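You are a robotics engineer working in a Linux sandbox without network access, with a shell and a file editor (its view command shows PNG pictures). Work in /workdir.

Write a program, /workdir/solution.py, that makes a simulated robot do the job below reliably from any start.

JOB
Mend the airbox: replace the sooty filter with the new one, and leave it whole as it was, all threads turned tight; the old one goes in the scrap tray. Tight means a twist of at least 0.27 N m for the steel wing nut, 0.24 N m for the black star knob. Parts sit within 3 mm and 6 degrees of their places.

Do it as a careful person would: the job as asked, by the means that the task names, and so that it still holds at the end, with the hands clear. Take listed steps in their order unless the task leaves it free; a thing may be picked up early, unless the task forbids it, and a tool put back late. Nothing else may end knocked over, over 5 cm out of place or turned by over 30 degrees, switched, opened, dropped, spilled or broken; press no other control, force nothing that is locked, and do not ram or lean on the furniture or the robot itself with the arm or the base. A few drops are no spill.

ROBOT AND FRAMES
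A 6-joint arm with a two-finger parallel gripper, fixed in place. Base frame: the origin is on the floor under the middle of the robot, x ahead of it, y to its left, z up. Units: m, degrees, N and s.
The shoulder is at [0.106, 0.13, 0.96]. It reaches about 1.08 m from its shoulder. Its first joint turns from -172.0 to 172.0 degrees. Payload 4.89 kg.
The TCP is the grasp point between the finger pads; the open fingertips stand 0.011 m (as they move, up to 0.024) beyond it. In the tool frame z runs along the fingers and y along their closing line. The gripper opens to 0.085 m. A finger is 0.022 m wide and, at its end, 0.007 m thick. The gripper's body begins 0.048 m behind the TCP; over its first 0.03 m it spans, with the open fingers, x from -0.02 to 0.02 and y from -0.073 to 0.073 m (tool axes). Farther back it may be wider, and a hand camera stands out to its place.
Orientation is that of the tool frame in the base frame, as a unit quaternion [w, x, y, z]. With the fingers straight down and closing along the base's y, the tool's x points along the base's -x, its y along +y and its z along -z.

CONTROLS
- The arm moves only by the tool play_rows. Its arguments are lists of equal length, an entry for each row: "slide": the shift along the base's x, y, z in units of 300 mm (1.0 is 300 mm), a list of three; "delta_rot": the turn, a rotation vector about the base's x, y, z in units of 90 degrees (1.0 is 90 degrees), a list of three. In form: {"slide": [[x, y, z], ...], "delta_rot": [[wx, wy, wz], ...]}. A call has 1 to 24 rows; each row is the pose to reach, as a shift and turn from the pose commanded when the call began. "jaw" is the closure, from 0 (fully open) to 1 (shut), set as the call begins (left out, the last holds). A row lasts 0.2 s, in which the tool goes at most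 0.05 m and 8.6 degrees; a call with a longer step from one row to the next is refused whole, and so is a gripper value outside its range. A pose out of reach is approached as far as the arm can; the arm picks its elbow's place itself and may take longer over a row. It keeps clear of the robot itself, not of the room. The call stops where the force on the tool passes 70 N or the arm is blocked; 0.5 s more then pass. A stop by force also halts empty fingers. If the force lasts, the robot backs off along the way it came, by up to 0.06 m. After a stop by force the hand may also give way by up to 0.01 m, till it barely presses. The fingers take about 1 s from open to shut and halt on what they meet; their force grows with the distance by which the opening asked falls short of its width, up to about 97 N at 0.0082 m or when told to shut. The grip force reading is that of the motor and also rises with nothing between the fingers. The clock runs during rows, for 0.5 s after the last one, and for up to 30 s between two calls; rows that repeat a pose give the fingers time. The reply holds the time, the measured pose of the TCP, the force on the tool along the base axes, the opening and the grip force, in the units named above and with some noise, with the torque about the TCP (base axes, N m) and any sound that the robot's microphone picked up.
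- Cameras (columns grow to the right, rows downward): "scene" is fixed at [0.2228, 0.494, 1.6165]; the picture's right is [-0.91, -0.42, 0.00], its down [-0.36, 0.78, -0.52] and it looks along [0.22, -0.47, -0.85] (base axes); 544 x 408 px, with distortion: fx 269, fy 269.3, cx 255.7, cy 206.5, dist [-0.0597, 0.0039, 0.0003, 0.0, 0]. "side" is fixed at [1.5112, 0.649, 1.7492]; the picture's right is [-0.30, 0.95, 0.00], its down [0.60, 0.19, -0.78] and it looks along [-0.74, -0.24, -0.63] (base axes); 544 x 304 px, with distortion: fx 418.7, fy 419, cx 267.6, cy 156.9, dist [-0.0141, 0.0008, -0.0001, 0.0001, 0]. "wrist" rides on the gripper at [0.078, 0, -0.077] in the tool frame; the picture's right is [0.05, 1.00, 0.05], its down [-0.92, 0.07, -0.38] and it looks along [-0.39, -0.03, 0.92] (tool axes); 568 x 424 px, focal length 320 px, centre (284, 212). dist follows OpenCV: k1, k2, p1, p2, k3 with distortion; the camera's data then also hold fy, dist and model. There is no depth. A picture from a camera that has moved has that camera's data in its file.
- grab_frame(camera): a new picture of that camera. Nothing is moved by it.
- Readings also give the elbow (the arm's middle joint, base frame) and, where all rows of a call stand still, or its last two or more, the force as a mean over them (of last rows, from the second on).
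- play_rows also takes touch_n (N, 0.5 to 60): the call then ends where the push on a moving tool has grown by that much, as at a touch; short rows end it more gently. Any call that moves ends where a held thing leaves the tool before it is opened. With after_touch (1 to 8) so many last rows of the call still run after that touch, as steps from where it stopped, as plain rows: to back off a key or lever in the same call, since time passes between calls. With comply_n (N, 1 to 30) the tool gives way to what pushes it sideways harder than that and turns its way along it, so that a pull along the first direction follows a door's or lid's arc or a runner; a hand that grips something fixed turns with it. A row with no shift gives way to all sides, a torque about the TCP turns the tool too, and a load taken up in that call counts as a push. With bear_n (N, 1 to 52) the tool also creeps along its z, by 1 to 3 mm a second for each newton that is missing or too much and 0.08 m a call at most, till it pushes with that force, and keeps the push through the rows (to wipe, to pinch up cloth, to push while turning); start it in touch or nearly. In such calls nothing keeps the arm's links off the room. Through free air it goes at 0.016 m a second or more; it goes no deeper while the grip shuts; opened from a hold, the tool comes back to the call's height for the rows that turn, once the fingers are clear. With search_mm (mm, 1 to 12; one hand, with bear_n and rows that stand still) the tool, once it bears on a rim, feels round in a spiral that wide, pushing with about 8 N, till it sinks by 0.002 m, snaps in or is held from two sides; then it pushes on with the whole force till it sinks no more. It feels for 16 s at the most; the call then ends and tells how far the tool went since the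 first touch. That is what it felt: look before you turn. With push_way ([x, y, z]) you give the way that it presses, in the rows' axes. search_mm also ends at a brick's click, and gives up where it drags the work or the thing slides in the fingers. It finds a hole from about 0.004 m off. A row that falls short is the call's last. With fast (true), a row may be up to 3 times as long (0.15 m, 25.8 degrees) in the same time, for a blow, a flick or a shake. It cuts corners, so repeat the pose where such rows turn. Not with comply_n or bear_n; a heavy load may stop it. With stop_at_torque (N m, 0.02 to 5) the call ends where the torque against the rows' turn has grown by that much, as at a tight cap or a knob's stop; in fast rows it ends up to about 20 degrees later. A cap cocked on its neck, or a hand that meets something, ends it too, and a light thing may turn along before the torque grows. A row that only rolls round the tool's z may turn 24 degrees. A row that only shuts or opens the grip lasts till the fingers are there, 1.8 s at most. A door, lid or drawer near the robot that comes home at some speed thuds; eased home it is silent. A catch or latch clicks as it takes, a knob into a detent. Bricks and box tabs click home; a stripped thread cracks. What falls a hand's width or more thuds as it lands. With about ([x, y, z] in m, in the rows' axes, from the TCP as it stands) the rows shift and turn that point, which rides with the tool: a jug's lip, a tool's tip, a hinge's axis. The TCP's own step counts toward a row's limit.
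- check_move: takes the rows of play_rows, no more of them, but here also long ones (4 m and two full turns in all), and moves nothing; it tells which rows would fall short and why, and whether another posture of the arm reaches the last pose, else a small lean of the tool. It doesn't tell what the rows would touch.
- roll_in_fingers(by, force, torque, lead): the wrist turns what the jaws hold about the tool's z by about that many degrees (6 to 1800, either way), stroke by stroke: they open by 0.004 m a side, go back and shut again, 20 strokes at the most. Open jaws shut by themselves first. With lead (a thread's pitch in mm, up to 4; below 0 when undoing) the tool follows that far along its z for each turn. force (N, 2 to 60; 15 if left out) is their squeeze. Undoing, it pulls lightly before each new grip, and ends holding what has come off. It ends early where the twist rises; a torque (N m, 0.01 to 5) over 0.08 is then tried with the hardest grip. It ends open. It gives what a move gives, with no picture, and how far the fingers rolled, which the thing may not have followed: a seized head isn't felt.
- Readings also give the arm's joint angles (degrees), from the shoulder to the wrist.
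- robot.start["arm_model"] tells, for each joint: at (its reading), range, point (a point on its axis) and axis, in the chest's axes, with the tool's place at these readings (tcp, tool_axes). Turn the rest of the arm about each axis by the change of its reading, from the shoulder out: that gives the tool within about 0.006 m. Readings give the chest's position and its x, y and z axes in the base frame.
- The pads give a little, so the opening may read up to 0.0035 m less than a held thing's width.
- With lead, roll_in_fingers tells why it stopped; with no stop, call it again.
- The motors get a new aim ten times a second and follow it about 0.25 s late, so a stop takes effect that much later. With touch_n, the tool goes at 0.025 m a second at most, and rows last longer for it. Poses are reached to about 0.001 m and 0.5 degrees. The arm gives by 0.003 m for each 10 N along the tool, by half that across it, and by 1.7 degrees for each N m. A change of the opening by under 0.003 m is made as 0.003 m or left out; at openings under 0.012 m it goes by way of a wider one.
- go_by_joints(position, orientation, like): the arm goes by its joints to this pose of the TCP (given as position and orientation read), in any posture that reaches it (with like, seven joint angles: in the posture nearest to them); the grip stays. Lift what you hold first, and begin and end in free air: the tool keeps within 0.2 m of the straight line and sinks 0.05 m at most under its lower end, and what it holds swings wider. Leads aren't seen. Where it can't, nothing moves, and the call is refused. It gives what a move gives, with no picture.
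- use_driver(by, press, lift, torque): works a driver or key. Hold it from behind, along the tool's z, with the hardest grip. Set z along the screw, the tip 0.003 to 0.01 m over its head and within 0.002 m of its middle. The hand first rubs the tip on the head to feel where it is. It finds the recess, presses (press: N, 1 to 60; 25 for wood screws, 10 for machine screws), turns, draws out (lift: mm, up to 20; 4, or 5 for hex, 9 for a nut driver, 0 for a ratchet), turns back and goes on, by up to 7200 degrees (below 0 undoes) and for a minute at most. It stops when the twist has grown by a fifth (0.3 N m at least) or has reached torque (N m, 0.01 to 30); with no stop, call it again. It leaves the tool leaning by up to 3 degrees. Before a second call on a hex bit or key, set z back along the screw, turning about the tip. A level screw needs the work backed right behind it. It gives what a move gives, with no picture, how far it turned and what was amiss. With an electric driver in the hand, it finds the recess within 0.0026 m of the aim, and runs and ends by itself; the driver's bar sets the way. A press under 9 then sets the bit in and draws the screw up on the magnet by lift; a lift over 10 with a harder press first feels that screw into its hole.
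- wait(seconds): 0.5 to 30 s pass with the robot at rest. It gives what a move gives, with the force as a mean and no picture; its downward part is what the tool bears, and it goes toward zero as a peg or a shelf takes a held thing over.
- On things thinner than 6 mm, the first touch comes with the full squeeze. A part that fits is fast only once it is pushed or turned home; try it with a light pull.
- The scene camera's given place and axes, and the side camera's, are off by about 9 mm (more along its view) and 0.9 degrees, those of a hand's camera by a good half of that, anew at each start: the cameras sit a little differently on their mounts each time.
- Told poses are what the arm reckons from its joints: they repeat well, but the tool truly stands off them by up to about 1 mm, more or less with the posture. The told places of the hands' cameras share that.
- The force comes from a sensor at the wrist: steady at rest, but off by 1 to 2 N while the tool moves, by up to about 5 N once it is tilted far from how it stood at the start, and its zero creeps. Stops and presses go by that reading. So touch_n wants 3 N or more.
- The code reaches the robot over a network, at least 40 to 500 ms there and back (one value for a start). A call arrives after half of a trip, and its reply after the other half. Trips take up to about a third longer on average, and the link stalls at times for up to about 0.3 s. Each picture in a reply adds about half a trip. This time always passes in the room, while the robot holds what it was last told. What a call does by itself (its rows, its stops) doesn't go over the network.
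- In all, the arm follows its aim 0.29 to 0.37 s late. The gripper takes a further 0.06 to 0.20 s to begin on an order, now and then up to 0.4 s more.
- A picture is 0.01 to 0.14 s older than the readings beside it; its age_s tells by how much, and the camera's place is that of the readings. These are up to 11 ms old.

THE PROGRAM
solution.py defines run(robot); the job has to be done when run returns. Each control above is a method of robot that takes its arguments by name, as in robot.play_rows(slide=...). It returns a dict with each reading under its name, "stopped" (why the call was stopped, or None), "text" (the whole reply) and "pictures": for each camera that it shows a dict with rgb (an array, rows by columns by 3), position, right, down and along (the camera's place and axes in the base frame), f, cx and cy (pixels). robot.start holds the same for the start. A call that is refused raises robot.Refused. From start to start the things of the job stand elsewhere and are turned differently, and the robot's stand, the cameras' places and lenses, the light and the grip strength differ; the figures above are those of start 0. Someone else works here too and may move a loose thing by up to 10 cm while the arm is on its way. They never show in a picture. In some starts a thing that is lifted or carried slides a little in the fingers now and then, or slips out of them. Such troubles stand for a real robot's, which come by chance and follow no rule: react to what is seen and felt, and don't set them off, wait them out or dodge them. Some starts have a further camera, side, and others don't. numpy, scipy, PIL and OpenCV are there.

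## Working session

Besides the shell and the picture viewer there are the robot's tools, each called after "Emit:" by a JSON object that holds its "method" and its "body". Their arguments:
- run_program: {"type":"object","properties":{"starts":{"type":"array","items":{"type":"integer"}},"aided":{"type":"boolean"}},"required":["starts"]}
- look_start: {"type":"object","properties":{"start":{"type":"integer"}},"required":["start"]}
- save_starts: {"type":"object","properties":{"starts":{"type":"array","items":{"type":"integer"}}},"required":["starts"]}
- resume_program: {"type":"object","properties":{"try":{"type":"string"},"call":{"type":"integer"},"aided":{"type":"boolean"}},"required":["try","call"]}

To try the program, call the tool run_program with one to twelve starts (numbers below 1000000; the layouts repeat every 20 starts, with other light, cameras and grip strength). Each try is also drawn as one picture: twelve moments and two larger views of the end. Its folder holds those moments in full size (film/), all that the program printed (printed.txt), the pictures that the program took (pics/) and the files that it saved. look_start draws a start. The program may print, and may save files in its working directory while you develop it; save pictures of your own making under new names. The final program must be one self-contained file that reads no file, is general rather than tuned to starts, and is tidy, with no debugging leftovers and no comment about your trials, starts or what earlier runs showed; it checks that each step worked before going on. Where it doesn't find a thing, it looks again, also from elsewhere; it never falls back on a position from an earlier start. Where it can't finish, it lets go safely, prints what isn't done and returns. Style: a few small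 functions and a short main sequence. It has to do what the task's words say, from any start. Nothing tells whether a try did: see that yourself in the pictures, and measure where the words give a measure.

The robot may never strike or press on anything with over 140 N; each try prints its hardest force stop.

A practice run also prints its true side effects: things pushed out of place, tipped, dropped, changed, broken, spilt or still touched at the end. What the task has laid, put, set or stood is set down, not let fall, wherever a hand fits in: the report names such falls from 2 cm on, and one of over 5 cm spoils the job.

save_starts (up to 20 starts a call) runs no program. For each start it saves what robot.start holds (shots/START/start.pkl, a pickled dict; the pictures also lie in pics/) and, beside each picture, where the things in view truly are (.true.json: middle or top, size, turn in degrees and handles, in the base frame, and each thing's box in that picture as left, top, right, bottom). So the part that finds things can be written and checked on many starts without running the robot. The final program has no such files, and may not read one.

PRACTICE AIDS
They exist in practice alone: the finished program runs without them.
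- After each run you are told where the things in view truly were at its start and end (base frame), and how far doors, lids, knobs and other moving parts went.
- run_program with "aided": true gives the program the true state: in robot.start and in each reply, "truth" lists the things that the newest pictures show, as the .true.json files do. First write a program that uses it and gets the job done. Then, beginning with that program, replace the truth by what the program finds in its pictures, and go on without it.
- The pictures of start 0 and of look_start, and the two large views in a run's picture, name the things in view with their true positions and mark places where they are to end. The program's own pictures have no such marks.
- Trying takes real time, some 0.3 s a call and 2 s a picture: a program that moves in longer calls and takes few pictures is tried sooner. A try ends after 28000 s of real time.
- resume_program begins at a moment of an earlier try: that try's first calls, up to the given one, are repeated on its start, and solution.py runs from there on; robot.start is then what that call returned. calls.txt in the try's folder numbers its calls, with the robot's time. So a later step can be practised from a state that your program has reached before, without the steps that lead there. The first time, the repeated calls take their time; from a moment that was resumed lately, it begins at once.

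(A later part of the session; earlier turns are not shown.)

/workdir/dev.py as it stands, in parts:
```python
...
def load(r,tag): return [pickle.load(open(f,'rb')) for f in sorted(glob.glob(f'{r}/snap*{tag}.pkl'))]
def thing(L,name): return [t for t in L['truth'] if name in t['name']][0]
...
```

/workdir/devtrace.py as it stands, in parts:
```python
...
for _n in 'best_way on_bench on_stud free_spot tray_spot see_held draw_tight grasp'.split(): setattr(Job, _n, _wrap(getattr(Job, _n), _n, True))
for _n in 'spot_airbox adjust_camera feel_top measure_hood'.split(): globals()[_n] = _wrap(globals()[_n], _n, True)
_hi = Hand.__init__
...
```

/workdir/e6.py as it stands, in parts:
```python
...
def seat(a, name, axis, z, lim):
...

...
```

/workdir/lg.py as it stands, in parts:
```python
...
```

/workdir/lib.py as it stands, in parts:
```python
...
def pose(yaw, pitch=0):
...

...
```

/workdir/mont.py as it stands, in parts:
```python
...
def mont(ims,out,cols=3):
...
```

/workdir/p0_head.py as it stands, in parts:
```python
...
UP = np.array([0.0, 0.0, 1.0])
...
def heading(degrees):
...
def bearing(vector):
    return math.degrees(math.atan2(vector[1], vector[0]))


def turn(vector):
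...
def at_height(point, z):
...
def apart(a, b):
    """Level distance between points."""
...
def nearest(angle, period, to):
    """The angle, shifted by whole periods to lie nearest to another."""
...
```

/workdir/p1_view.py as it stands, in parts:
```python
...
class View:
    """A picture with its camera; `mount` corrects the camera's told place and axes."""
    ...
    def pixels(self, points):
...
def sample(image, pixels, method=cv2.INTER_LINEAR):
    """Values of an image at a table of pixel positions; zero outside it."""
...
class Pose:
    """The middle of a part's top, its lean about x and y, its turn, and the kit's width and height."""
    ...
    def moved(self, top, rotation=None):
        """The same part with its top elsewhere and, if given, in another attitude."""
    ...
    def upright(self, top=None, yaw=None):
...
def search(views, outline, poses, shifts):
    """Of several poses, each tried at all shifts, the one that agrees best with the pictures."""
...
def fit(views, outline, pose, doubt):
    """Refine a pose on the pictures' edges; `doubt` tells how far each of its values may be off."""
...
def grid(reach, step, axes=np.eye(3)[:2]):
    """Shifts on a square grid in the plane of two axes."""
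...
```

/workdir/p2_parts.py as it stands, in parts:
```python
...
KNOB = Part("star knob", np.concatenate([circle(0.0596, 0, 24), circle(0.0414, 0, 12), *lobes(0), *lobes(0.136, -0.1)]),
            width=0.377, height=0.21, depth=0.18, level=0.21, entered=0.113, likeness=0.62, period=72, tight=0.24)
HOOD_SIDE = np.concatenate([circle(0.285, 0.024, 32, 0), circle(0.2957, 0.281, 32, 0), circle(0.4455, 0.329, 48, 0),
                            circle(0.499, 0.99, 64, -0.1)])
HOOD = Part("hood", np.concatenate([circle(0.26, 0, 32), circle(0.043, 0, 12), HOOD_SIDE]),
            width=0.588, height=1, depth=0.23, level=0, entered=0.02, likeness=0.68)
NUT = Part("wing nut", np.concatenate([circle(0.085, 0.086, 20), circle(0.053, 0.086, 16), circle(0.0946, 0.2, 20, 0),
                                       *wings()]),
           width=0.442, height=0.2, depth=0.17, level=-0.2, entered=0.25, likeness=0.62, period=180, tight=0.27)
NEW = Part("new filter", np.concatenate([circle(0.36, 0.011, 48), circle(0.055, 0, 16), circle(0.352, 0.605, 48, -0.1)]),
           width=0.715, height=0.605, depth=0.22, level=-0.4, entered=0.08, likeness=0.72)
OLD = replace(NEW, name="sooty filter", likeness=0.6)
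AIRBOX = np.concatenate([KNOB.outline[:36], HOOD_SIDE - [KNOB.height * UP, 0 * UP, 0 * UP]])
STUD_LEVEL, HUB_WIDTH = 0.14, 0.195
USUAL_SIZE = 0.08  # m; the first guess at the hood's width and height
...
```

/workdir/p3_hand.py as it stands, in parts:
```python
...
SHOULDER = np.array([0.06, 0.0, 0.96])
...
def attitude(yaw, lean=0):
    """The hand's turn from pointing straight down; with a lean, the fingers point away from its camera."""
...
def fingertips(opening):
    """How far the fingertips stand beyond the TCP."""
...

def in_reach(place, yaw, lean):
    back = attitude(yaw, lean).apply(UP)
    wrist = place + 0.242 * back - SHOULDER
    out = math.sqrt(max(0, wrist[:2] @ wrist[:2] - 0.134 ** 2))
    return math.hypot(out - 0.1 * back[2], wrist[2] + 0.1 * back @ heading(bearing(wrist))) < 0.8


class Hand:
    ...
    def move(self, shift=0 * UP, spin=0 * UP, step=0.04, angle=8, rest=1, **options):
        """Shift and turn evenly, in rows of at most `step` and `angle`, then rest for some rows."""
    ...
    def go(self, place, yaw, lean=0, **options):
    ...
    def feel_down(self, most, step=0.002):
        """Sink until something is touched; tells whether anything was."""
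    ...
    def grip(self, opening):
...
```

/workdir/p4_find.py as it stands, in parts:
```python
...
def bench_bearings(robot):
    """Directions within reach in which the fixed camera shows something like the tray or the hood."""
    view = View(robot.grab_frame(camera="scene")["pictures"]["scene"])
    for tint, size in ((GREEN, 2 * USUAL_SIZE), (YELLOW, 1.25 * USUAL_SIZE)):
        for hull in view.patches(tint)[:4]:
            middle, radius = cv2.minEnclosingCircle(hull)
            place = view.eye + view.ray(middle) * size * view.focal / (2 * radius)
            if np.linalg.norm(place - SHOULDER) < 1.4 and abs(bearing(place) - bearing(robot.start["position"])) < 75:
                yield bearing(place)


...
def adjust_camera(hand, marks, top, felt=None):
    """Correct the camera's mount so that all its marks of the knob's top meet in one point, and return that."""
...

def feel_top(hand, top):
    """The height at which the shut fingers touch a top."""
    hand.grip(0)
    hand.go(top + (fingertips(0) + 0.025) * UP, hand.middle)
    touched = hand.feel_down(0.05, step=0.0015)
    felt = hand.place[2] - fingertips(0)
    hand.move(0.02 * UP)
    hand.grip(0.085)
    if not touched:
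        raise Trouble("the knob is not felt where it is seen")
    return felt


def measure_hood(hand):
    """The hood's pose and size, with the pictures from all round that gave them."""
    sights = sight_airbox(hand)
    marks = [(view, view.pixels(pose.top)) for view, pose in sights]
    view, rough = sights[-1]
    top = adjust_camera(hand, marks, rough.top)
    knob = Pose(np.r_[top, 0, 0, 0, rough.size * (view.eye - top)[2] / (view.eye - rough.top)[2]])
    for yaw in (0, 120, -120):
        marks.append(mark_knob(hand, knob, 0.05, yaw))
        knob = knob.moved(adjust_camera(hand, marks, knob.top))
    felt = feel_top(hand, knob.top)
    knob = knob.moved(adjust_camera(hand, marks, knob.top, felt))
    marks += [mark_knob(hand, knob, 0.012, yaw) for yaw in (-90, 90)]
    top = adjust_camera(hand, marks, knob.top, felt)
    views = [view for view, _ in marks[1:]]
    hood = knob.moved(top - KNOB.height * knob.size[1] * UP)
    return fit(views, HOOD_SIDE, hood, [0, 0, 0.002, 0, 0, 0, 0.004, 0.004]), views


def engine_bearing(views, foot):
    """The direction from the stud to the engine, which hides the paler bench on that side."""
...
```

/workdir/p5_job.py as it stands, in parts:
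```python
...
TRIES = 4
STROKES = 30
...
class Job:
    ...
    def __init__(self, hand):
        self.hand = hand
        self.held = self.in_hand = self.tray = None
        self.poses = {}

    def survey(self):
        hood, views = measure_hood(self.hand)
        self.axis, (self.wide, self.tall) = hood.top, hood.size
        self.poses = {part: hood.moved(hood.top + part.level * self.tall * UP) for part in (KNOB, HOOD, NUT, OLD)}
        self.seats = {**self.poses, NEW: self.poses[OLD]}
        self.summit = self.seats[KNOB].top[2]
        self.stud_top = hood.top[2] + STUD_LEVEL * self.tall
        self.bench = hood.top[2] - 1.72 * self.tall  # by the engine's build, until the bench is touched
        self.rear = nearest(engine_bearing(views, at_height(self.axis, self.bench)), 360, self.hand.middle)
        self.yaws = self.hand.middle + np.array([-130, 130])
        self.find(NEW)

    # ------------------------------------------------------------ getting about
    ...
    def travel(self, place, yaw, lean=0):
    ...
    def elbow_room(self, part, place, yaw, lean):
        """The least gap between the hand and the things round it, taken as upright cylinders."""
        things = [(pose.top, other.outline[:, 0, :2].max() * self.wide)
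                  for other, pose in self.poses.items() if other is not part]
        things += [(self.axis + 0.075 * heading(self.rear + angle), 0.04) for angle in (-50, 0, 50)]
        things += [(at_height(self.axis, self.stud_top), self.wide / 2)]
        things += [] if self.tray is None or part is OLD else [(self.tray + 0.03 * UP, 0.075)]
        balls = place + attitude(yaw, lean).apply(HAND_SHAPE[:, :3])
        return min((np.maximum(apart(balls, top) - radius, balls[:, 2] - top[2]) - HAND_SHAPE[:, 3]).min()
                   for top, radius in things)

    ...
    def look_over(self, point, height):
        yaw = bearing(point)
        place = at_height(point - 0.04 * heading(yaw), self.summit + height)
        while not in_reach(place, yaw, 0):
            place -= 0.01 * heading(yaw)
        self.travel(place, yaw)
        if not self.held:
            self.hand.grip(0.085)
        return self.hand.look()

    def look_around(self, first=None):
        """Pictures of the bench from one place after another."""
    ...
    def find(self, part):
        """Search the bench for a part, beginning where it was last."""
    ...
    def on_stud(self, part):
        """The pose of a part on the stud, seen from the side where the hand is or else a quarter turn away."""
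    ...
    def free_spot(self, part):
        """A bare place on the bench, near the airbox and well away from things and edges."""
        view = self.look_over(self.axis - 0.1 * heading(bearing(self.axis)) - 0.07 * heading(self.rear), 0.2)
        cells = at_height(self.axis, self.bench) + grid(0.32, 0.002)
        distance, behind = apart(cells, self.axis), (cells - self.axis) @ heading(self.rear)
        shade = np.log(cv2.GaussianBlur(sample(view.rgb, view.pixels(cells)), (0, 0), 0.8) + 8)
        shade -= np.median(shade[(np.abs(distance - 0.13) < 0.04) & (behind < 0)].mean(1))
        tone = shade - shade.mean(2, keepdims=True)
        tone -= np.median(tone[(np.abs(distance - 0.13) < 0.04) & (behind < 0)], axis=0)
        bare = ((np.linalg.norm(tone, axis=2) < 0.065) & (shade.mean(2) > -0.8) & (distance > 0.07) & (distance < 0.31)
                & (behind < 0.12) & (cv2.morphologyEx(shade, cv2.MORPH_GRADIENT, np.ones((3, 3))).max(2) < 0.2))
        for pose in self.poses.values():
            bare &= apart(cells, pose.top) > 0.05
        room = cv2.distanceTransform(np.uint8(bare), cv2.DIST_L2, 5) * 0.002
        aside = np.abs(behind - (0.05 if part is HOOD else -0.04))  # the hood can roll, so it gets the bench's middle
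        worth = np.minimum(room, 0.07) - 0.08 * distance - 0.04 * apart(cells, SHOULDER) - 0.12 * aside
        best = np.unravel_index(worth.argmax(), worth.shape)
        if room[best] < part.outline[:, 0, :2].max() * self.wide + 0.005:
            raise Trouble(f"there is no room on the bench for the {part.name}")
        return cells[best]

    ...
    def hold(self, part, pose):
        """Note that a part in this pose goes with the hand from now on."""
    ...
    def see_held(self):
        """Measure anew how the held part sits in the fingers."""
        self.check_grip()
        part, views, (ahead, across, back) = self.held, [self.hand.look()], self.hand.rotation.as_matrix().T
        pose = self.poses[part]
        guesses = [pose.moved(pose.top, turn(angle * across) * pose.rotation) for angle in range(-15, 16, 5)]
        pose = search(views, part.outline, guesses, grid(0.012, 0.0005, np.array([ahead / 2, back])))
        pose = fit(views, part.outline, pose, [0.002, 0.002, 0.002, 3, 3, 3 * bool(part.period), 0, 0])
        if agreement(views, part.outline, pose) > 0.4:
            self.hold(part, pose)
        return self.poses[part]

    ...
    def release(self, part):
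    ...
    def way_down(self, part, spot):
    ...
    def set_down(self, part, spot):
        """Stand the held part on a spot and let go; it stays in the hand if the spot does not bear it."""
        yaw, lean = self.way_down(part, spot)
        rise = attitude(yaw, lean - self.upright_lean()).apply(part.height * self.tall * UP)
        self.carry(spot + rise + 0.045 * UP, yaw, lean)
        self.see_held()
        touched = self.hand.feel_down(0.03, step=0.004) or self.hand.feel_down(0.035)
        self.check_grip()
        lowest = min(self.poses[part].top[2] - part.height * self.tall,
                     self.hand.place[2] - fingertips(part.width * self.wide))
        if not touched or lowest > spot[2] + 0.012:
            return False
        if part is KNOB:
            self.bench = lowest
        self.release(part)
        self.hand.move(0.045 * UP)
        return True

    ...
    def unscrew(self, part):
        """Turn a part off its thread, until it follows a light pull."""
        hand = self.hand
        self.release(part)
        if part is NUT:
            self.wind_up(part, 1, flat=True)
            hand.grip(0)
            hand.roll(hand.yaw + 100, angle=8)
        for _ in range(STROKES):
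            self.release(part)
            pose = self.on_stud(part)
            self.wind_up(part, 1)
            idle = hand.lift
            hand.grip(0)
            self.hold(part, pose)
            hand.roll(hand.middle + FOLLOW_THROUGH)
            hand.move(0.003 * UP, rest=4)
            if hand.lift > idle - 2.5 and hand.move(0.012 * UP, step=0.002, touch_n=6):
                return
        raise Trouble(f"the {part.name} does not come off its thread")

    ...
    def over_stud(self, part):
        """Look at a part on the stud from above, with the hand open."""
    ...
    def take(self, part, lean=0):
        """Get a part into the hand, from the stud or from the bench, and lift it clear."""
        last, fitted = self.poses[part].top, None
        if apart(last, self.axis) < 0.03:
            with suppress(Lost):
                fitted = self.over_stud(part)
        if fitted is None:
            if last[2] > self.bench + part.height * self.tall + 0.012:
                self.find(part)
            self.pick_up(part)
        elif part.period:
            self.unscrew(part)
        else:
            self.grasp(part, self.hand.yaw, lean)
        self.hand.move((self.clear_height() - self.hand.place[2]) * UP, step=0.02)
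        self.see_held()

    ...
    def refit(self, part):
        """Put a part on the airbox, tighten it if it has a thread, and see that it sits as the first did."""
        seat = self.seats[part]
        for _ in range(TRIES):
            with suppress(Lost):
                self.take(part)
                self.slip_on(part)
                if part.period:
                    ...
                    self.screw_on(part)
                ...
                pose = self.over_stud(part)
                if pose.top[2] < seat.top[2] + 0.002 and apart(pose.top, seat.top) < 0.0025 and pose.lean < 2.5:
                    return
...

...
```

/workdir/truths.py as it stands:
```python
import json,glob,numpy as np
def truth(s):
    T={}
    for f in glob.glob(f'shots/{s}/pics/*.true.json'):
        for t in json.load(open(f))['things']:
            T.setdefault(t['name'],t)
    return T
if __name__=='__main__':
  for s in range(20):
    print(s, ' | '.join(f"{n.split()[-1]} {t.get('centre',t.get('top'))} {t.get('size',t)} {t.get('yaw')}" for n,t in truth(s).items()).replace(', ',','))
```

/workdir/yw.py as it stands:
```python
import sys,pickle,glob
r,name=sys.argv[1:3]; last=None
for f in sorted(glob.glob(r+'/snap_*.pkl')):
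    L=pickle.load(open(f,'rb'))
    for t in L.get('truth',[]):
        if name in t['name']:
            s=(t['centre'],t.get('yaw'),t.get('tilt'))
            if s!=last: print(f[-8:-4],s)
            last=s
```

View /workdir/v/m.png

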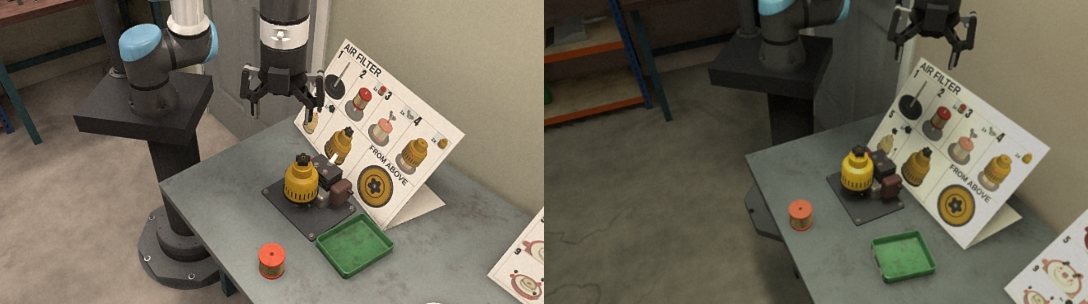

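```bash
cd /workdir && cat > ed.py <<'E'
def sub(f,a,b):
    s=open(f).read(); assert s.count(a)==1,(f,a,s.count(a)); open(f,'w').write(s.replace(a,b))
E
python3 - <<'E'
from ed import sub
sub('p0_head.py','return math.degrees(math.atan2(vector[1], vector[0]))','return np.degrees(np.arctan2(vector[..., 1], vector[..., 0]))')
sub('p2_parts.py','STUD_LEVEL, HUB_WIDTH = 0.14, 0.195','STUD_LEVEL, BENCH_LEVEL, HUB_WIDTH = 0.14, -1.73, 0.195')
f='p3_hand.py'
sub(f,'''def in_reach(place, yaw, lean):
    back = attitude(yaw, lean).apply(UP)
    wrist = place + 0.242 * back - SHOULDER
    out = math.sqrt(max(0, wrist[:2] @ wrist[:2] - 0.134 ** 2))
    return math.hypot(out - 0.1 * back[2], wrist[2] + 0.1 * back @ heading(bearing(wrist))) < 0.8
''','''def leeway(points):
    """How far points lie outside the zone in which the arm would meet its own stand."""
    return apart(points, 0) - np.interp(bearing(points), [35, 45], [0.33, 0.41])


def in_reach(place, yaw, lean):
    back = attitude(yaw, lean).apply(UP)
    wrist = place + 0.242 * back - SHOULDER
    out = math.sqrt(max(0, wrist[:2] @ wrist[:2] - 0.134 ** 2))
    stretch = math.hypot(out - 0.1 * back[2], wrist[2] + 0.1 * back @ heading(bearing(wrist)))
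    return stretch < 0.8 and leeway(wrist + SHOULDER) > 0
''')
f='p4_find.py'
sub(f,'''    view = View(robot.grab_frame(camera="scene")["pictures"]["scene"])
''','''    view = View(robot.grab_frame(camera="scene")["pictures"]["scene"])
    ahead = bearing(np.array(robot.start["position"]))
''')
sub(f,'bearing(robot.start["position"])) < 75','ahead) < 75')
sub(f,'''def feel_top(hand, top):
    """The height at which the shut fingers touch a top."""
    hand.grip(0)
    hand.go(top + (fingertips(0) + 0.025) * UP, hand.middle)
    touched = hand.feel_down(0.05, step=0.0015)
''','''def feel_top(hand, top, yaw, doubt):
    """The height at which the shut fingers touch a top that is known to within `doubt`."""
    hand.grip(0)
    hand.go(top + (fingertips(0) + doubt) * UP, yaw)
    touched = hand.feel_down(2 * doubt, step=0.0015)
''')
sub(f,'''    hand.move(0.02 * UP)
''','''    hand.move(doubt * UP)
''')
sub(f,'"the knob is not felt where it is seen"','"nothing is felt where the pictures show a top"')
sub(f,'''def measure_hood(hand):
    """The hood's pose and size, with the pictures from all round that gave them."""''','''def locate_knob(hand):
    """The pose of the knob on the closed airbox, with the pictures from all round that gave it."""''')
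sub(f,'feel_top(hand, knob.top)','feel_top(hand, knob.top, hand.middle, 0.025)')
sub(f,'''    top = adjust_camera(hand, marks, knob.top, felt)
    views = [view for view, _ in marks[1:]]
    hood = knob.moved(top - KNOB.height * knob.size[1] * UP)
    return fit(views, HOOD_SIDE, hood, [0, 0, 0.002, 0, 0, 0, 0.004, 0.004]), views
''','''    return knob.moved(adjust_camera(hand, marks, knob.top, felt)), [view for view, _ in marks[1:]]


def measure_hood(views, knob, bench):
    """The hood's pose and size; its height goes with that of the knob over the bench."""
    height = (knob.top[2] - bench) / (KNOB.level - BENCH_LEVEL)
    guesses = [Pose(np.r_[knob.top - KNOB.height * height * UP, 0, 0, 0, width, height])
               for width in knob.size[0] * np.linspace(0.9, 1.1, 21)]
    hood = search(views, HOOD_SIDE, guesses, np.outer([0, -0.001, -0.002], UP))
    return fit(views, HOOD_SIDE, hood, [0, 0, 0.002, 0, 0, 0, 0.004, 0.002])
''')
f='p5_job.py'
sub(f,'''        self.held = self.in_hand = self.tray = None
        self.poses = {}

    def survey(self):
        hood, views = measure_hood(self.hand)
        self.axis, (self.wide, self.tall) = hood.top, hood.size
        self.poses = {part: hood.moved(hood.top + part.level * self.tall * UP) for part in (KNOB, HOOD, NUT, OLD)}
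        self.seats = {**self.poses, NEW: self.poses[OLD]}
        self.summit = self.seats[KNOB].top[2]
        self.stud_top = hood.top[2] + STUD_LEVEL * self.tall
        self.bench = hood.top[2] - 1.72 * self.tall  # by the engine's build, until the bench is touched
        self.rear = nearest(engine_bearing(views, at_height(self.axis, self.bench)), 360, self.hand.middle)
        self.yaws = self.hand.middle + np.array([-130, 130])
        self.find(NEW)
''','''        self.held = self.in_hand = self.tray = self.overview = None
        self.poses, self.as_found = {}, {}

    def survey(self):
        """Measure the airbox, touch the bench, and find the new filter."""
        knob, views = locate_knob(self.hand)
        self.axis, self.summit, (self.wide, self.tall) = knob.top, knob.top[2], knob.size
        self.bench = self.summit - (KNOB.level - BENCH_LEVEL) * self.tall
        self.rear = nearest(engine_bearing(views, at_height(self.axis, self.bench)), 360, self.hand.middle)
        self.yaws = self.hand.middle + np.array([-130, 130])
        spot = self.free_spot(KNOB)
        self.travel(spot + 0.08 * UP, self.way_down(KNOB, spot)[0])
        self.bench = feel_top(self.hand, spot, self.hand.yaw, 0.045)
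        hood = measure_hood(views, knob, self.bench)
        self.wide, self.tall = hood.size
        self.stud_top = hood.top[2] + STUD_LEVEL * self.tall
        self.poses = {part: hood.moved(hood.top + part.level * self.tall * UP) for part in (KNOB, HOOD, NUT, OLD)}
        self.seats = {**self.poses, NEW: self.poses[OLD]}
        self.find(NEW)
''')
sub(f,'things += [(self.axis + 0.075 * heading(self.rear + angle), 0.04) for angle in (-50, 0, 50)]','things += [(self.axis + 0.075 * heading(self.rear + angle) - 0.02 * UP, 0.04) for angle in (-50, 0, 50)]')
sub(f,'things += [(at_height(self.axis, self.stud_top), self.wide / 2)]','things += [(self.axis, self.wide / 2)]')
sub(f,'''        place = at_height(point - 0.04 * heading(yaw), self.summit + height)
        while not in_reach(place, yaw, 0):
            place -= 0.01 * heading(yaw)
        self.travel(place, yaw)
''','''        places = [at_height(out * heading(yaw), self.summit + height) for out in np.arange(0.3, 1, 0.01)]
        self.travel(min((place for place in places if in_reach(place, yaw, 0)),
                        key=lambda place: apart(place, point - 0.04 * heading(yaw))), yaw)
''')
sub(f,'''        view = self.look_over(self.axis - 0.1 * heading(bearing(self.axis)) - 0.07 * heading(self.rear), 0.2)
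        cells = at_height(self.axis, self.bench) + grid(0.32, 0.002)
''','''        if not self.held:
            beside = self.axis - 0.1 * heading(bearing(self.axis)) - 0.07 * heading(self.rear)
            self.overview = self.look_over(beside, 0.2)
        view, cells = self.overview, at_height(self.axis, self.bench) + grid(0.32, 0.002)
''')
sub(f,'''        room = cv2.distanceTransform(np.uint8(bare), cv2.DIST_L2, 5) * 0.002
''','''        room = cv2.distanceTransform(np.uint8(bare), cv2.DIST_L2, 5) * 0.002 * (leeway(cells) > 0.025)
''')
sub(f,'''        if part is KNOB:
            self.bench = lowest
''','')
sub(f,'''        hand = self.hand
        for _ in range(STROKES):
            self.release(part)
            near = self.on_stud(part).top[2] < self.seats[part].top[2] + 0.022 * self.tall
''','''        hand, free = self.hand, True
        for _ in range(STROKES):
            self.release(part)
            near = self.on_stud(part).top[2] < self.seats[part].top[2] + (0.032 if free else 0.06) * self.tall
''')
sub(f,'''                fitted = self.over_stud(part)
''','''                fitted = self.over_stud(part)
                self.as_found.setdefault(part.level, fitted)
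''')
sub(f,'''        seat = self.seats[part]
        for _ in range(TRIES):
            with suppress(Lost):
                self.take(part)''','''        first = self.as_found[part.level]
        for _ in range(TRIES):
            with suppress(Lost):
                self.take(part)''')
sub(f,'if pose.top[2] < seat.top[2] + 0.002 and apart(pose.top, seat.top) < 0.0025 and pose.lean < 2.5:','if pose.top[2] < first.top[2] + 0.002 and apart(pose.top, first.top) < 0.0025 and pose.lean < 3:')
E
sed -i "s/'spot_airbox adjust_camera feel_top measure_hood'/'spot_airbox adjust_camera feel_top locate_knob measure_hood'/" devtrace.py
./mk.sh dev
```

```text
972 solution.py
```

Emit:
{"method": "run_program", "body": {"starts": [25,28,35,58,47,22,45,46], "aided": true}}

```text
start 25: the program ran to its end; ended at 946 s after 529 calls; force stops 0; side effects: none; picture: runs/021_start25/film.png
truly, at the start (base frame, m): new filter middle [0.505, 0.447, 0.742], turned 157.0 degrees; yellow airbox hood middle [0.314, 0.486, 0.825], turned 49.0 degrees; black star knob middle [0.314, 0.486, 0.883], turned 43.0 degrees; scrap top [0.417, 0.631, 0.718], turned -138.0 degrees
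truly, at the end (base frame, m): new filter middle [0.314, 0.486, 0.807], turned 155.0 degrees; yellow airbox hood middle [0.314, 0.486, 0.825], turned 52.0 degrees; black star knob middle [0.314, 0.486, 0.882], turned 161.0 degrees; sooty filter middle [0.416, 0.633, 0.746], turned 49.0 degrees; scrap top [0.417, 0.631, 0.718], turned -138.0 degrees; airbox leaflet middle [0.106, 0.642, 0.844], turned 36.0 degrees; scrap tray middle [0.417, 0.631, 0.729], turned -138.0 degrees
The airbox is mended.

start 28: the program ran to its end; ended at 1037 s after 578 calls; force stops 0; side effects: none; picture: runs/021_start28/film.png
truly, at the start (base frame, m): new filter middle [0.659, 0.494, 0.712], turned -11.0 degrees; yellow airbox hood middle [0.518, 0.499, 0.781], turned 46.0 degrees; black star knob middle [0.518, 0.499, 0.827], turned 103.0 degrees; scrap top [0.621, 0.626, 0.694], turned 46.0 degrees; airbox leaflet middle [0.37, 0.711, 0.811], turned 42.0 degrees
truly, at the end (base frame, m): new filter middle [0.518, 0.499, 0.766], turned -18.0 degrees; yellow airbox hood middle [0.518, 0.5, 0.781], turned 46.0 degrees; black star knob middle [0.518, 0.499, 0.825], turned -174.0 degrees; sooty filter middle [0.619, 0.628, 0.716], turned 46.0 degrees; scrap top [0.621, 0.626, 0.694], turned 46.0 degrees; scrap tray middle [0.621, 0.626, 0.703], turned 46.0 degrees; airbox leaflet middle [0.37, 0.711, 0.811], turned 42.0 degrees; gold friction plate middle [0.783, 0.629, 0.694], turned 80.0 degrees
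The airbox is mended.

start 35: the program ran to its end; ended at 1116 s after 613 calls; force stops 0; side effects: none; picture: runs/021_start35/film.png
truly, at the start (base frame, m): new filter middle [0.551, 0.651, 0.863], turned -58.0 degrees; yellow airbox hood middle [0.322, 0.572, 0.951], turned 51.0 degrees; black star knob middle [0.322, 0.572, 1.011], turned 51.0 degrees; scrap top [0.427, 0.704, 0.837], turned 61.0 degrees; door lever middle [-0.413, 0.453, 1.129], turned to -0.0 degrees (shut 0.0, open 40.0)
truly, at the end (base frame, m): new filter middle [0.321, 0.573, 0.932], turned -4.0 degrees; yellow airbox hood middle [0.321, 0.572, 0.951], turned 53.0 degrees; black star knob middle [0.322, 0.572, 1.011], turned -162.0 degrees; sooty filter middle [0.427, 0.706, 0.867], turned 54.0 degrees; scrap top [0.428, 0.705, 0.837], turned 61.0 degrees; scrap tray middle [0.428, 0.705, 0.849], turned 61.0 degrees; airbox leaflet middle [0.157, 0.832, 0.971], turned 58.0 degrees
truly, parts that move: door lever turns from 0 (shut) to 40 (open) degrees: -0 at the start, -0 to -0 on the way, -0 at the end
The airbox is mended.

start 58: the program ran to its end; ended at 967 s after 563 calls; force stops 0; side effects: none; picture: runs/021_start58/film.png
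truly, at the start (base frame, m): new filter middle [0.577, 0.451, 0.756], turned -22.0 degrees; yellow airbox hood middle [0.434, 0.416, 0.839], turned 39.0 degrees; black star knob middle [0.434, 0.416, 0.896], turned 115.0 degrees; scrap top [0.581, 0.621, 0.732], turned 28.0 degrees
truly, at the end (base frame, m): new filter middle [0.434, 0.416, 0.82], turned -12.0 degrees; yellow airbox hood middle [0.434, 0.415, 0.839], turned 39.0 degrees; black star knob middle [0.434, 0.416, 0.895], turned -158.0 degrees; sooty filter middle [0.583, 0.624, 0.761], turned 39.0 degrees; scrap top [0.582, 0.622, 0.732], turned 28.0 degrees; airbox leaflet middle [0.246, 0.665, 0.856], turned 36.0 degrees; scrap tray middle [0.582, 0.622, 0.744], turned 28.0 degrees
The airbox is mended.

start 47: the program ran to its end; ended at 978 s after 575 calls; force stops 0; side effects: none; picture: runs/021_start47/film.png
truly, at the start (base frame, m): new filter middle [0.591, 0.204, 0.716], turned 15.0 degrees; yellow airbox hood middle [0.478, 0.318, 0.794], turned 38.0 degrees; black star knob middle [0.478, 0.318, 0.846], turned -19.0 degrees; scrap top [0.639, 0.452, 0.694], turned 26.0 degrees
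truly, at the end (base frame, m): new filter middle [0.478, 0.318, 0.778], turned 9.0 degrees; yellow airbox hood middle [0.478, 0.318, 0.794], turned 43.0 degrees; black star knob middle [0.478, 0.318, 0.845], turned -99.0 degrees; sooty filter middle [0.64, 0.453, 0.72], turned 39.0 degrees; scrap top [0.639, 0.452, 0.694], turned 26.0 degrees; airbox leaflet middle [0.371, 0.523, 0.817], turned 43.0 degrees; scrap tray middle [0.639, 0.452, 0.705], turned 26.0 degrees; gold friction plate middle [0.804, 0.407, 0.695], turned 5.0 degrees
truly, parts that move: door lever turns from 0 (shut) to 40 (open) degrees: -0 at the start, -0 to -0 on the way, -0 at the end
The airbox is mended.

start 22: the program ran to its end; ended at 1014 s after 564 calls; force stops 0; side effects: none; picture: runs/021_start22/film.png
truly, at the start (base frame, m): new filter middle [0.508, 0.409, 0.638], turned -139.0 degrees; yellow airbox hood middle [0.397, 0.473, 0.707], turned 39.0 degrees; black star knob middle [0.397, 0.473, 0.752], turned -93.0 degrees; scrap top [0.527, 0.619, 0.62], turned 34.0 degrees; door lever middle [-0.192, 0.494, 0.901], turned to -0.0 degrees (shut 0.0, open 40.0); airbox leaflet middle [0.251, 0.651, 0.733], turned 40.0 degrees
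truly, at the end (base frame, m): new filter middle [0.397, 0.473, 0.693], turned -140.0 degrees; yellow airbox hood middle [0.397, 0.473, 0.707], turned 40.0 degrees; black star knob middle [0.397, 0.473, 0.75], turned 176.0 degrees; sooty filter middle [0.527, 0.621, 0.642], turned 39.0 degrees; scrap top [0.528, 0.619, 0.62], turned 34.0 degrees; airbox leaflet middle [0.251, 0.651, 0.733], turned 40.0 degrees; scrap tray middle [0.528, 0.619, 0.63], turned 34.0 degrees; gold friction plate middle [0.71, 0.622, 0.621], turned 12.0 degrees
truly, parts that move: door lever turns from 0 (shut) to 40 (open) degrees: -0 at the start, -0 to -0 on the way, -0 at the end
The airbox is mended.

start 45: the program ran to its end; ended at 1007 s after 535 calls; force stops 0; side effects: none; picture: runs/021_start45/film.png
truly, at the start (base frame, m): new filter middle [0.505, 0.447, 0.742], turned 157.0 degrees; yellow airbox hood middle [0.314, 0.486, 0.825], turned 49.0 degrees; black star knob middle [0.314, 0.486, 0.883], turned 43.0 degrees; scrap top [0.417, 0.631, 0.718], turned -138.0 degrees
truly, at the end (base frame, m): new filter middle [0.314, 0.486, 0.807], turned 151.0 degrees; yellow airbox hood middle [0.314, 0.486, 0.825], turned 58.0 degrees; black star knob middle [0.314, 0.486, 0.882], turned 164.0 degrees; sooty filter middle [0.416, 0.633, 0.746], turned 53.0 degrees; scrap top [0.417, 0.631, 0.718], turned -138.0 degrees; airbox leaflet middle [0.106, 0.642, 0.844], turned 36.0 degrees; scrap tray middle [0.417, 0.631, 0.729], turned -138.0 degrees
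The airbox is mended.

start 46: the program ran to its end; ended at 950 s after 552 calls; force stops 0; side effects: none; picture: runs/021_start46/film.png
truly, at the start (base frame, m): new filter middle [0.625, 0.75, 0.628], turned -50.0 degrees; yellow airbox hood middle [0.406, 0.653, 0.698], turned 51.0 degrees; black star knob middle [0.406, 0.653, 0.745], turned 51.0 degrees; scrap top [0.468, 0.826, 0.608], turned 53.0 degrees; door lever middle [-0.182, 0.568, 0.899], turned to -0.0 degrees (shut 0.0, open 40.0)
truly, at the end (base frame, m): new filter middle [0.405, 0.652, 0.683], turned 25.0 degrees; yellow airbox hood middle [0.406, 0.653, 0.698], turned 51.0 degrees; black star knob middle [0.406, 0.653, 0.745], turned -163.0 degrees; sooty filter middle [0.465, 0.827, 0.632], turned 5.0 degrees; scrap top [0.468, 0.826, 0.608], turned 53.0 degrees; airbox leaflet middle [0.237, 0.834, 0.723], turned 50.0 degrees; scrap tray middle [0.468, 0.826, 0.618], turned 53.0 degrees
truly, parts that move: door lever turns from 0 (shut) to 40 (open) degrees: -0 at the start, -0 to -0 on the way, -0 at the end
The airbox is mended.
```

```bash
cd /workdir; for s in 45 47 25; do python3 yw.py runs/021_start$s hood | tr '\n' ' ' | sed 's/[][(),]//g'; echo; done; python3 st.py 'runs/021*' | grep -oE '^..|F[a-z]* [^|]*S[0-9]' | tr '\n' ' '; echo; python3 se.py 'runs/021*'; python3 mv.py 'runs/021*'; grep -hE '!!|SOUND|REACH' runs/021*/trace.txt; grep -h draw_tight runs/021*/trace.txt | cut -c24-150
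```

```text
0001 0.314 0.486 0.825 49.0 0 0121 0.313 0.485 0.963 49.0 0 0124 0.406 0.381 0.804 53.0 0 0130 0.406 0.381 0.761 53.0 0 0284 0.493 0.42 0.761 53.0 0 0433 0.493 0.42 0.963 53.0 0 0436 0.314 0.486 0.942 57.0 0 0440 0.314 0.486 0.825 58.0 0 
0001 0.478 0.318 0.794 38.0 0 0122 0.478 0.318 0.918 39.0 0 0125 0.348 0.245 0.776 -67.0 1 0131 0.348 0.246 0.732 -66.0 0 0467 0.348 0.245 0.919 -66.0 0 0470 0.477 0.318 0.9 43.0 0 0474 0.479 0.318 0.794 43.0 0 0573 0.478 0.318 0.794 43.0 0 
0001 0.314 0.486 0.825 49.0 0 0123 0.314 0.486 0.963 49.0 0 0126 0.218 0.378 0.805 -56.0 0 0132 0.219 0.379 0.761 -56.0 0 0412 0.219 0.378 0.963 -56.0 0 0415 0.314 0.485 0.941 52.0 0 0419 0.314 0.486 0.825 52.0 0 
22 25 28 Ffi -0.3,-0.2, 0.8 S1 35 Fkn -0.2,-0.2, 0.6 S1 45 46 Ffi -0.5, 0.3,10.5 S1 47 Fkn  0.0, 0.3, 0.0 S1 58 Ffi  0.9,-0.1,-0.5 S1 
per part: first, last, last-first, before last stroke | lean
[ 1.1   0.27 -0.84  0.74  1.25  1.36  0.11  0.47  0.3  -0.25 -0.55  0.11  0.47 -0.05 -0.51  0.61]
[0.79 0.4  0.62 0.6  0.52 0.54 0.27 0.16 0.5  0.23 0.72 0.39 0.32 0.62 0.37 0.2 ]
[-0.19 -0.32 -1.6  -0.22  0.5   0.3  -0.2   0.14 -0.32 -0.62 -1.9  -0.62  0.16 -0.84 -1.    0.22]
[2.22 1.07 0.2  1.79 2.4  2.2  0.6  0.64 1.28 0.1  0.3  0.6  1.   1.1  0.1  0.73]
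021_start25 black star knob 0424 0429 [0.046 0.027 0.   ] hand dist 0.26 -> 0.06
021_start45 yellow airbox hood 0279 0284 [0.087 0.039 0.   ] hand dist 0.18 -> 0.10
021_start46 black star knob 0451 0456 [-0.007 -0.052  0.   ] hand dist 0.24 -> 0.05
021_start58 steel wing nut 0295 0300 [ 0.017 -0.082  0.   ] hand dist 0.21 -> 0.06
 wing nut -0.01 -> True 30 34 36 43 open 0.0132 F80
 star knob -0.01 -> True 5 13 11 6 6 23 32 19 26 23 21 42 open 0.0292 F79
 wing nut 0.01 -> True 23 31 36 38 45 open 0.0147 F55
 star knob 0.02 -> True -2 15 6 19 7 18 24 27 22 36 38 open 0.0315 F54
 wing nut -0.03 -> True 27 33 37 38 43 open 0.012 F41
 star knob -0.01 -> True 0 14 16 17 22 21 25 20 34 27 29 35 35 39 open 0.0268 F40
 wing nut -0.01 -> True 36 45 37 open 0.014 F68
 star knob -0.01 -> True -5 5 13 22 25 16 21 25 20 43 24 29 47 open 0.0304 F66
 wing nut 0 -> True 38 33 42 49 open 0.0148 F43
 star knob -0.01 -> True -3 9 12 17 24 14 24 24 40 40 open 0.0316 F42
 wing nut -0.02 -> True 27 34 37 39 43 open 0.0144 F32
 star knob -0.02 -> True 2 7 5 15 23 27 26 32 32 34 30 24 16 53 open 0.0307 F32
 wing nut -0.01 -> True 17 21 33 38 45 open 0.0133 F57
 star knob -0.01 -> True 6 10 15 -1 20 10 7 29 18 22 11 41 43 open 0.0292 F62
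 wing nut 0 -> True 33 40 35 35 41 open 0.0163 F30
 star knob -0.01 -> True -13 -3 22 8 29 34 36 27 -23 46 open 0.0338 F30
```

```bash
cd /workdir; T=runs/021_start45/trace.txt; grep 'survey ->' $T | cut -c1-80; grep -A10 'remove hood' $T | cut -c1-170; grep -A11 'refit hood' $T | cut -c1-170; python3 lg.py runs/021_start45 118 123 | cut -c1-100;  python3 lg.py runs/021_start45 430 435 | cut -c1-100
```

```text
  39    73 survey -> None a=0.95 size 0.0831 0.0929 rear 163 bench 0.7141 mount 
 108   203 remove hood .
 112   210  free_spot hood -> [0.4058, 0.3796, 0.7141]
 112   210  best_way hood [0.4058, 0.3796, 0.807] .. 0 -> (163.4,0)
 116   217  on_stud hood -> P[314.2 485.5 873.3|-0.1 0.2 y0] a=0.78 err [0.2, -0.5, 1.3] tilt 0
 119   224  grasp hood 163 0 -> None
 121   226  see_held  -> P[313.3 484.8 1009.6|-0.1 -0.1 y-0] a=0.81 err [0.3, -0.2, -0.4] tilt 0 in P[0.9 0.3 -0.7|0.0 0.4 y-163] F24
 121   226  set_down hood [0.4058, 0.3796, 0.7141]
 121   226   best_way hood [0.4058, 0.3796, 0.807] .. 0 -> (163.4,0)
 124   231   see_held  -> P[406.0 380.8 850.9|0.0 -0.1 y1] a=0.84 err [0.0, -0.2, -0.1] tilt 0 in P[0.9 0.0 -1.7|0.1 0.3 y-163] F22
 128   239  set_down -> True a=0.84
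 130   241  on_bench hood . . 0.025 -> P[406.3 381.1 808.6|0.0 0.0 y1] a=0.89 err [0.3, 0.1, 0.6] tilt 0
 413   772 refit hood
 413   772  pick_up hood
 413   772   best_way hood [0.4063, 0.3811, 0.8086] .. -> (165.6,0)
 418   778   on_bench hood . . 0.02 -> None a=0.06
 418   778   find hood
 423   785    on_bench hood . .. 0.04 -> P[491.5 419.4 809.4|0.0 0.0 y1] a=0.92 err [-1.5, -0.6, 1.4] tilt 0
 423   785   best_way hood [0.4915, 0.4194, 0.8094] .. -> (165.6,0)
 428   794   on_bench hood . . 0.02 -> P[492.5 419.6 808.4|0.0 0.0 y1] a=0.89 err [-0.5, -0.4, 0.4] tilt 0
 431   800   grasp hood 165.6 0 -> None
 433   804  see_held  -> P[492.4 419.7 1010.2|-0.2 0.0 y1] a=0.82 err [-0.6, -0.3, 0.2] tilt 0 in P[0.4 0.0 0.5|0.3 -0.1 y-165] F23
 433   804  slip_on hood
 436   807   see_held  -> P[314.4 485.6 989.3|-0.3 0.1 y0] a=0.80 err [0.4, -0.4, -0.7] tilt 0 in P[0.3 -0.0 -0.2|0.2 -0.0 y-165] F21
118 222.4 [0.3, -0.8, -44.6] 0 {'touch_n': 6} -> [0.3144, 0.4846, 0.8726] y163 F [-0.2, -0.6, 0.0] M
119 224.1 [0.0, 0.0, 0.0] 0 {'jaw': 0.48} -> [0.3145, 0.4848, 0.8731] y163 F [-0.17, -0.37, 0.26] Mz
120 226.5 [0.0, 0.0, 137.6] 0 {} -> [0.3143, 0.4848, 1.0103] y163 F [0.1, -0.5, -1.5] Mz -0.01 0.048
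122 228.8 [92.5, -105.1, 1.4] 0 {} -> [0.4072, 0.3793, 1.0112] y164 F [0.3, 0.4, -1.0] Mz 0.01 0.048
123 230.6 [-0.4, 0.4, -158.5] 0 {} -> [0.4069, 0.3805, 0.8526] y164 F [0.3, -0.2, -0.8] Mz 0.01 0.04
430 799.0 [1.3, 0.3, -47.5] 0 {'touch_n': 6} -> [0.493, 0.4194, 0.8075] y166 F [0.8, -0.2, 0.0] Mz 0
431 800.5 [0.0, 0.0, 0.0] 0 {'jaw': 0.48} -> [0.4929, 0.4194, 0.8076] y165 F [0.81, -0.26, 0.18] Mz 
432 803.7 [0.0, 0.0, 202.6] 0 {} -> [0.4928, 0.4196, 1.0097] y165 F [1.2, -0.2, -1.0] Mz 0.0 0.0484 
434 806.1 [-178.6, 65.9, 0.7] -1 {} -> [0.3136, 0.4855, 1.0108] y165 F [1.5, -0.7, -0.9] Mz 0.01 0.0
435 807.4 [0.6, 0.0, -21.1] 0 {} -> [0.3147, 0.4855, 0.9895] y165 F [0.7, -0.1, -0.6] Mz 0.01 0.0476
```

```bash
cd /workdir && cat > t20.py <<'E'
from dev import *
import re
def hood_views(r):
    T=open(r+'/trace.txt').read(); size=np.array(re.search(r'size (\S+) (\S+)',T).groups(),float); cur=''
    for l in T.split('\n'):
        if re.match(r'.{11}(remove|refit)',l): cur=l
        m=re.search(r'(on_stud|see_held|on_bench).*?-> P\[(\S+) (\S+) (\S+)\|(\S+) (\S+) y(\S+)\]',l)
        if m and 'hood' in cur:
            L=pickle.load(open(r+'/snap_%04d.pkl'%int(l[:4]),'rb')); x=np.array(m.groups()[1:],float); x[:3]/=1000
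            yield m.group(1),View(L['pictures']['wrist'],L['mount']),Pose(np.r_[x,size]),(thing(L,'hood')['yaw'] if 'truth' in L else None)
if __name__=='__main__':
  ims=[]
  for s in (45,28,35,58):
    for k,v,p,y in list(hood_views(f'runs/021_start{s}'))[:3]:
        c=round((bearing(v.eye-p.top)-y)/90)*90
        d=np.arange(.5,1.0,.005)[:,None,None]; a=np.arange(-90,90,.2)
        pts=(0.4455+(0.499-.4455)*(d-.329)/.661)*heading(y+c+a)[None]*p.size[0]-d*UP*p.size[1]+p.top
        im=np.uint8(sample(v.rgb,v.pixels(pts)))[:,:,::-1].copy(); im[:6,::50]=255; im[::20,:8]=255; ims.append(im)
  mont(ims,'v/m.png',2)
E
python3 t20.py
```

```text
(no output)
```

View /workdir/v/m.png

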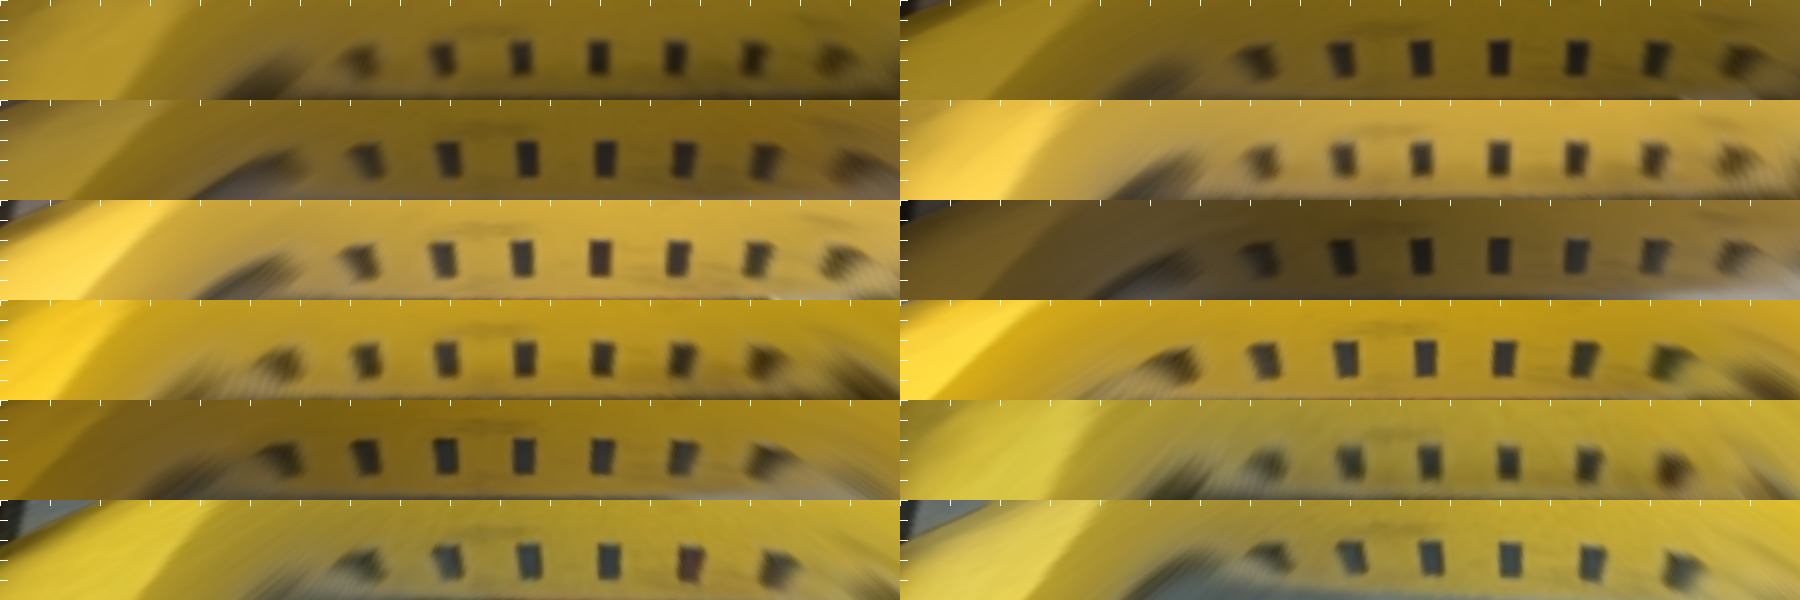

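```bash
cd /workdir && python3 - <<'E'
from ed import sub
sub('p4_find.py','''def measure_hood(views, knob, bench):''','''def by_vents(view, hood):
    """The hood's pose, turned to the nearest match with the vent slots that face the camera."""
    angles = bearing(view.eye - hood.top) - hood.yaw + np.arange(-30, 30, 0.5)
    band = hood.top + hood.rotation.apply((0.495 * heading(angles) - 0.83 * UP) * hood.size[[0, 0, 1]])
    light = np.ma.masked_equal(sample(view.rgb, view.pixels(band)[None], cv2.INTER_NEAREST)[0].sum(1), 0)
    phase = bearing((light.mean() - light).filled(0) @ heading(VENTS * angles))
    return hood.moved(hood.top, hood.rotation * turn(phase / VENTS * UP))


def measure_hood(views, knob, bench):''')
sub('p4_find.py','    return fit(views, HOOD_SIDE, hood, [0, 0, 0.002, 0, 0, 0, 0.004, 0.002])','    return by_vents(views[-1], fit(views, HOOD_SIDE, hood, [0, 0, 0.002, 0, 0, 0, 0.004, 0.002]))')
sub('p2_parts.py','STUD_LEVEL, BENCH_LEVEL, HUB_WIDTH = 0.14, -1.73, 0.195','STUD_LEVEL, BENCH_LEVEL, HUB_WIDTH, VENTS = 0.14, -1.73, 0.195, 24')
sub('p5_job.py','''            self.hold(part, pose)
        return self.poses[part]''','''            self.hold(part, by_vents(views[0], pose) if part is HOOD else pose)
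        return self.poses[part]''')
E
cat > t21.py <<'E'
from t20 import *
from truths import truth
for r in sorted(glob.glob('runs/021*')+glob.glob('runs/015*')):
    T=open(r+'/trace.txt').read(); n=int(re.findall(r'\n *(\d+) +\d+ +adjust_camera',T)[-1]); H=list(hood_views(r)); p=H[0][2]
    x=np.array(re.search(r'measure_hood .*?-> \(?P\[(\S+) (\S+) (\S+)\|',T).groups(),float)/1000
    L=pickle.load(open(r+'/snap_%04d.pkl'%n,'rb')); mount=pickle.load(open(sorted(glob.glob(r+'/snap_*.pkl'))[-1],'rb'))['mount']
    H=[('see_held',View(L['pictures']['wrist'],mount),p.upright(x),thing(L,'hood')['yaw'])]+H
    print(r[-2:],' '.join('%.1f'%nearest(by_vents(v,p).yaw-y,15,0) for k,v,p,y in H if k=='see_held'),end=' | ')
E
python3 t21.py
```

```text
t1 -0.1 -0.1 0.7 -0.1 0.2 0.7 | 10 0.0 0.3 0.2 0.6 0.4 0.4 | 11 0.4 0.5 0.3 0.4 0.1 -0.2 0.1 | 12 0.4 0.3 0.5 -0.2 0.5 0.6 -0.4 | 14 -0.6 0.3 -0.3 0.5 -0.0 0.3 -0.5 | 15 -0.1 0.4 0.6 0.9 0.0 -0.1 0.5 | t4 0.0 0.1 0.2 -0.3 -0.4 -0.4 | t5 -0.3 -0.2 0.5 0.7 -0.2 0.0 | t6 -0.3 0.0 0.2 0.1 0.0 -0.1 -0.3 | t7 0.7 0.7 0.6 -0.3 0.1 0.4 0.6 0.3 0.3 0.4 0.0 | t8 -0.6 0.2 0.7 0.4 0.2 0.5 | t9 -0.2 -0.3 0.1 0.6 -0.1 0.1 | 22 -0.8 0.1 -0.2 -0.0 -0.9 -0.2 | 25 -0.3 -0.4 -0.6 -0.2 0.1 0.8 | 28 -0.5 0.1 0.3 0.1 0.4 0.6 | 35 -0.1 0.2 -0.1 -0.5 0.3 0.2 | 45 -0.3 -0.2 0.8 0.7 0.7 0.3 | 46 -0.6 -0.0 0.2 -0.4 0.1 0.1 | 47 0.8 -0.5 0.4 -0.9 -0.1 -0.3 | 58 2.1 0.9 0.3 0.2 0.6 0.3 | 
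```

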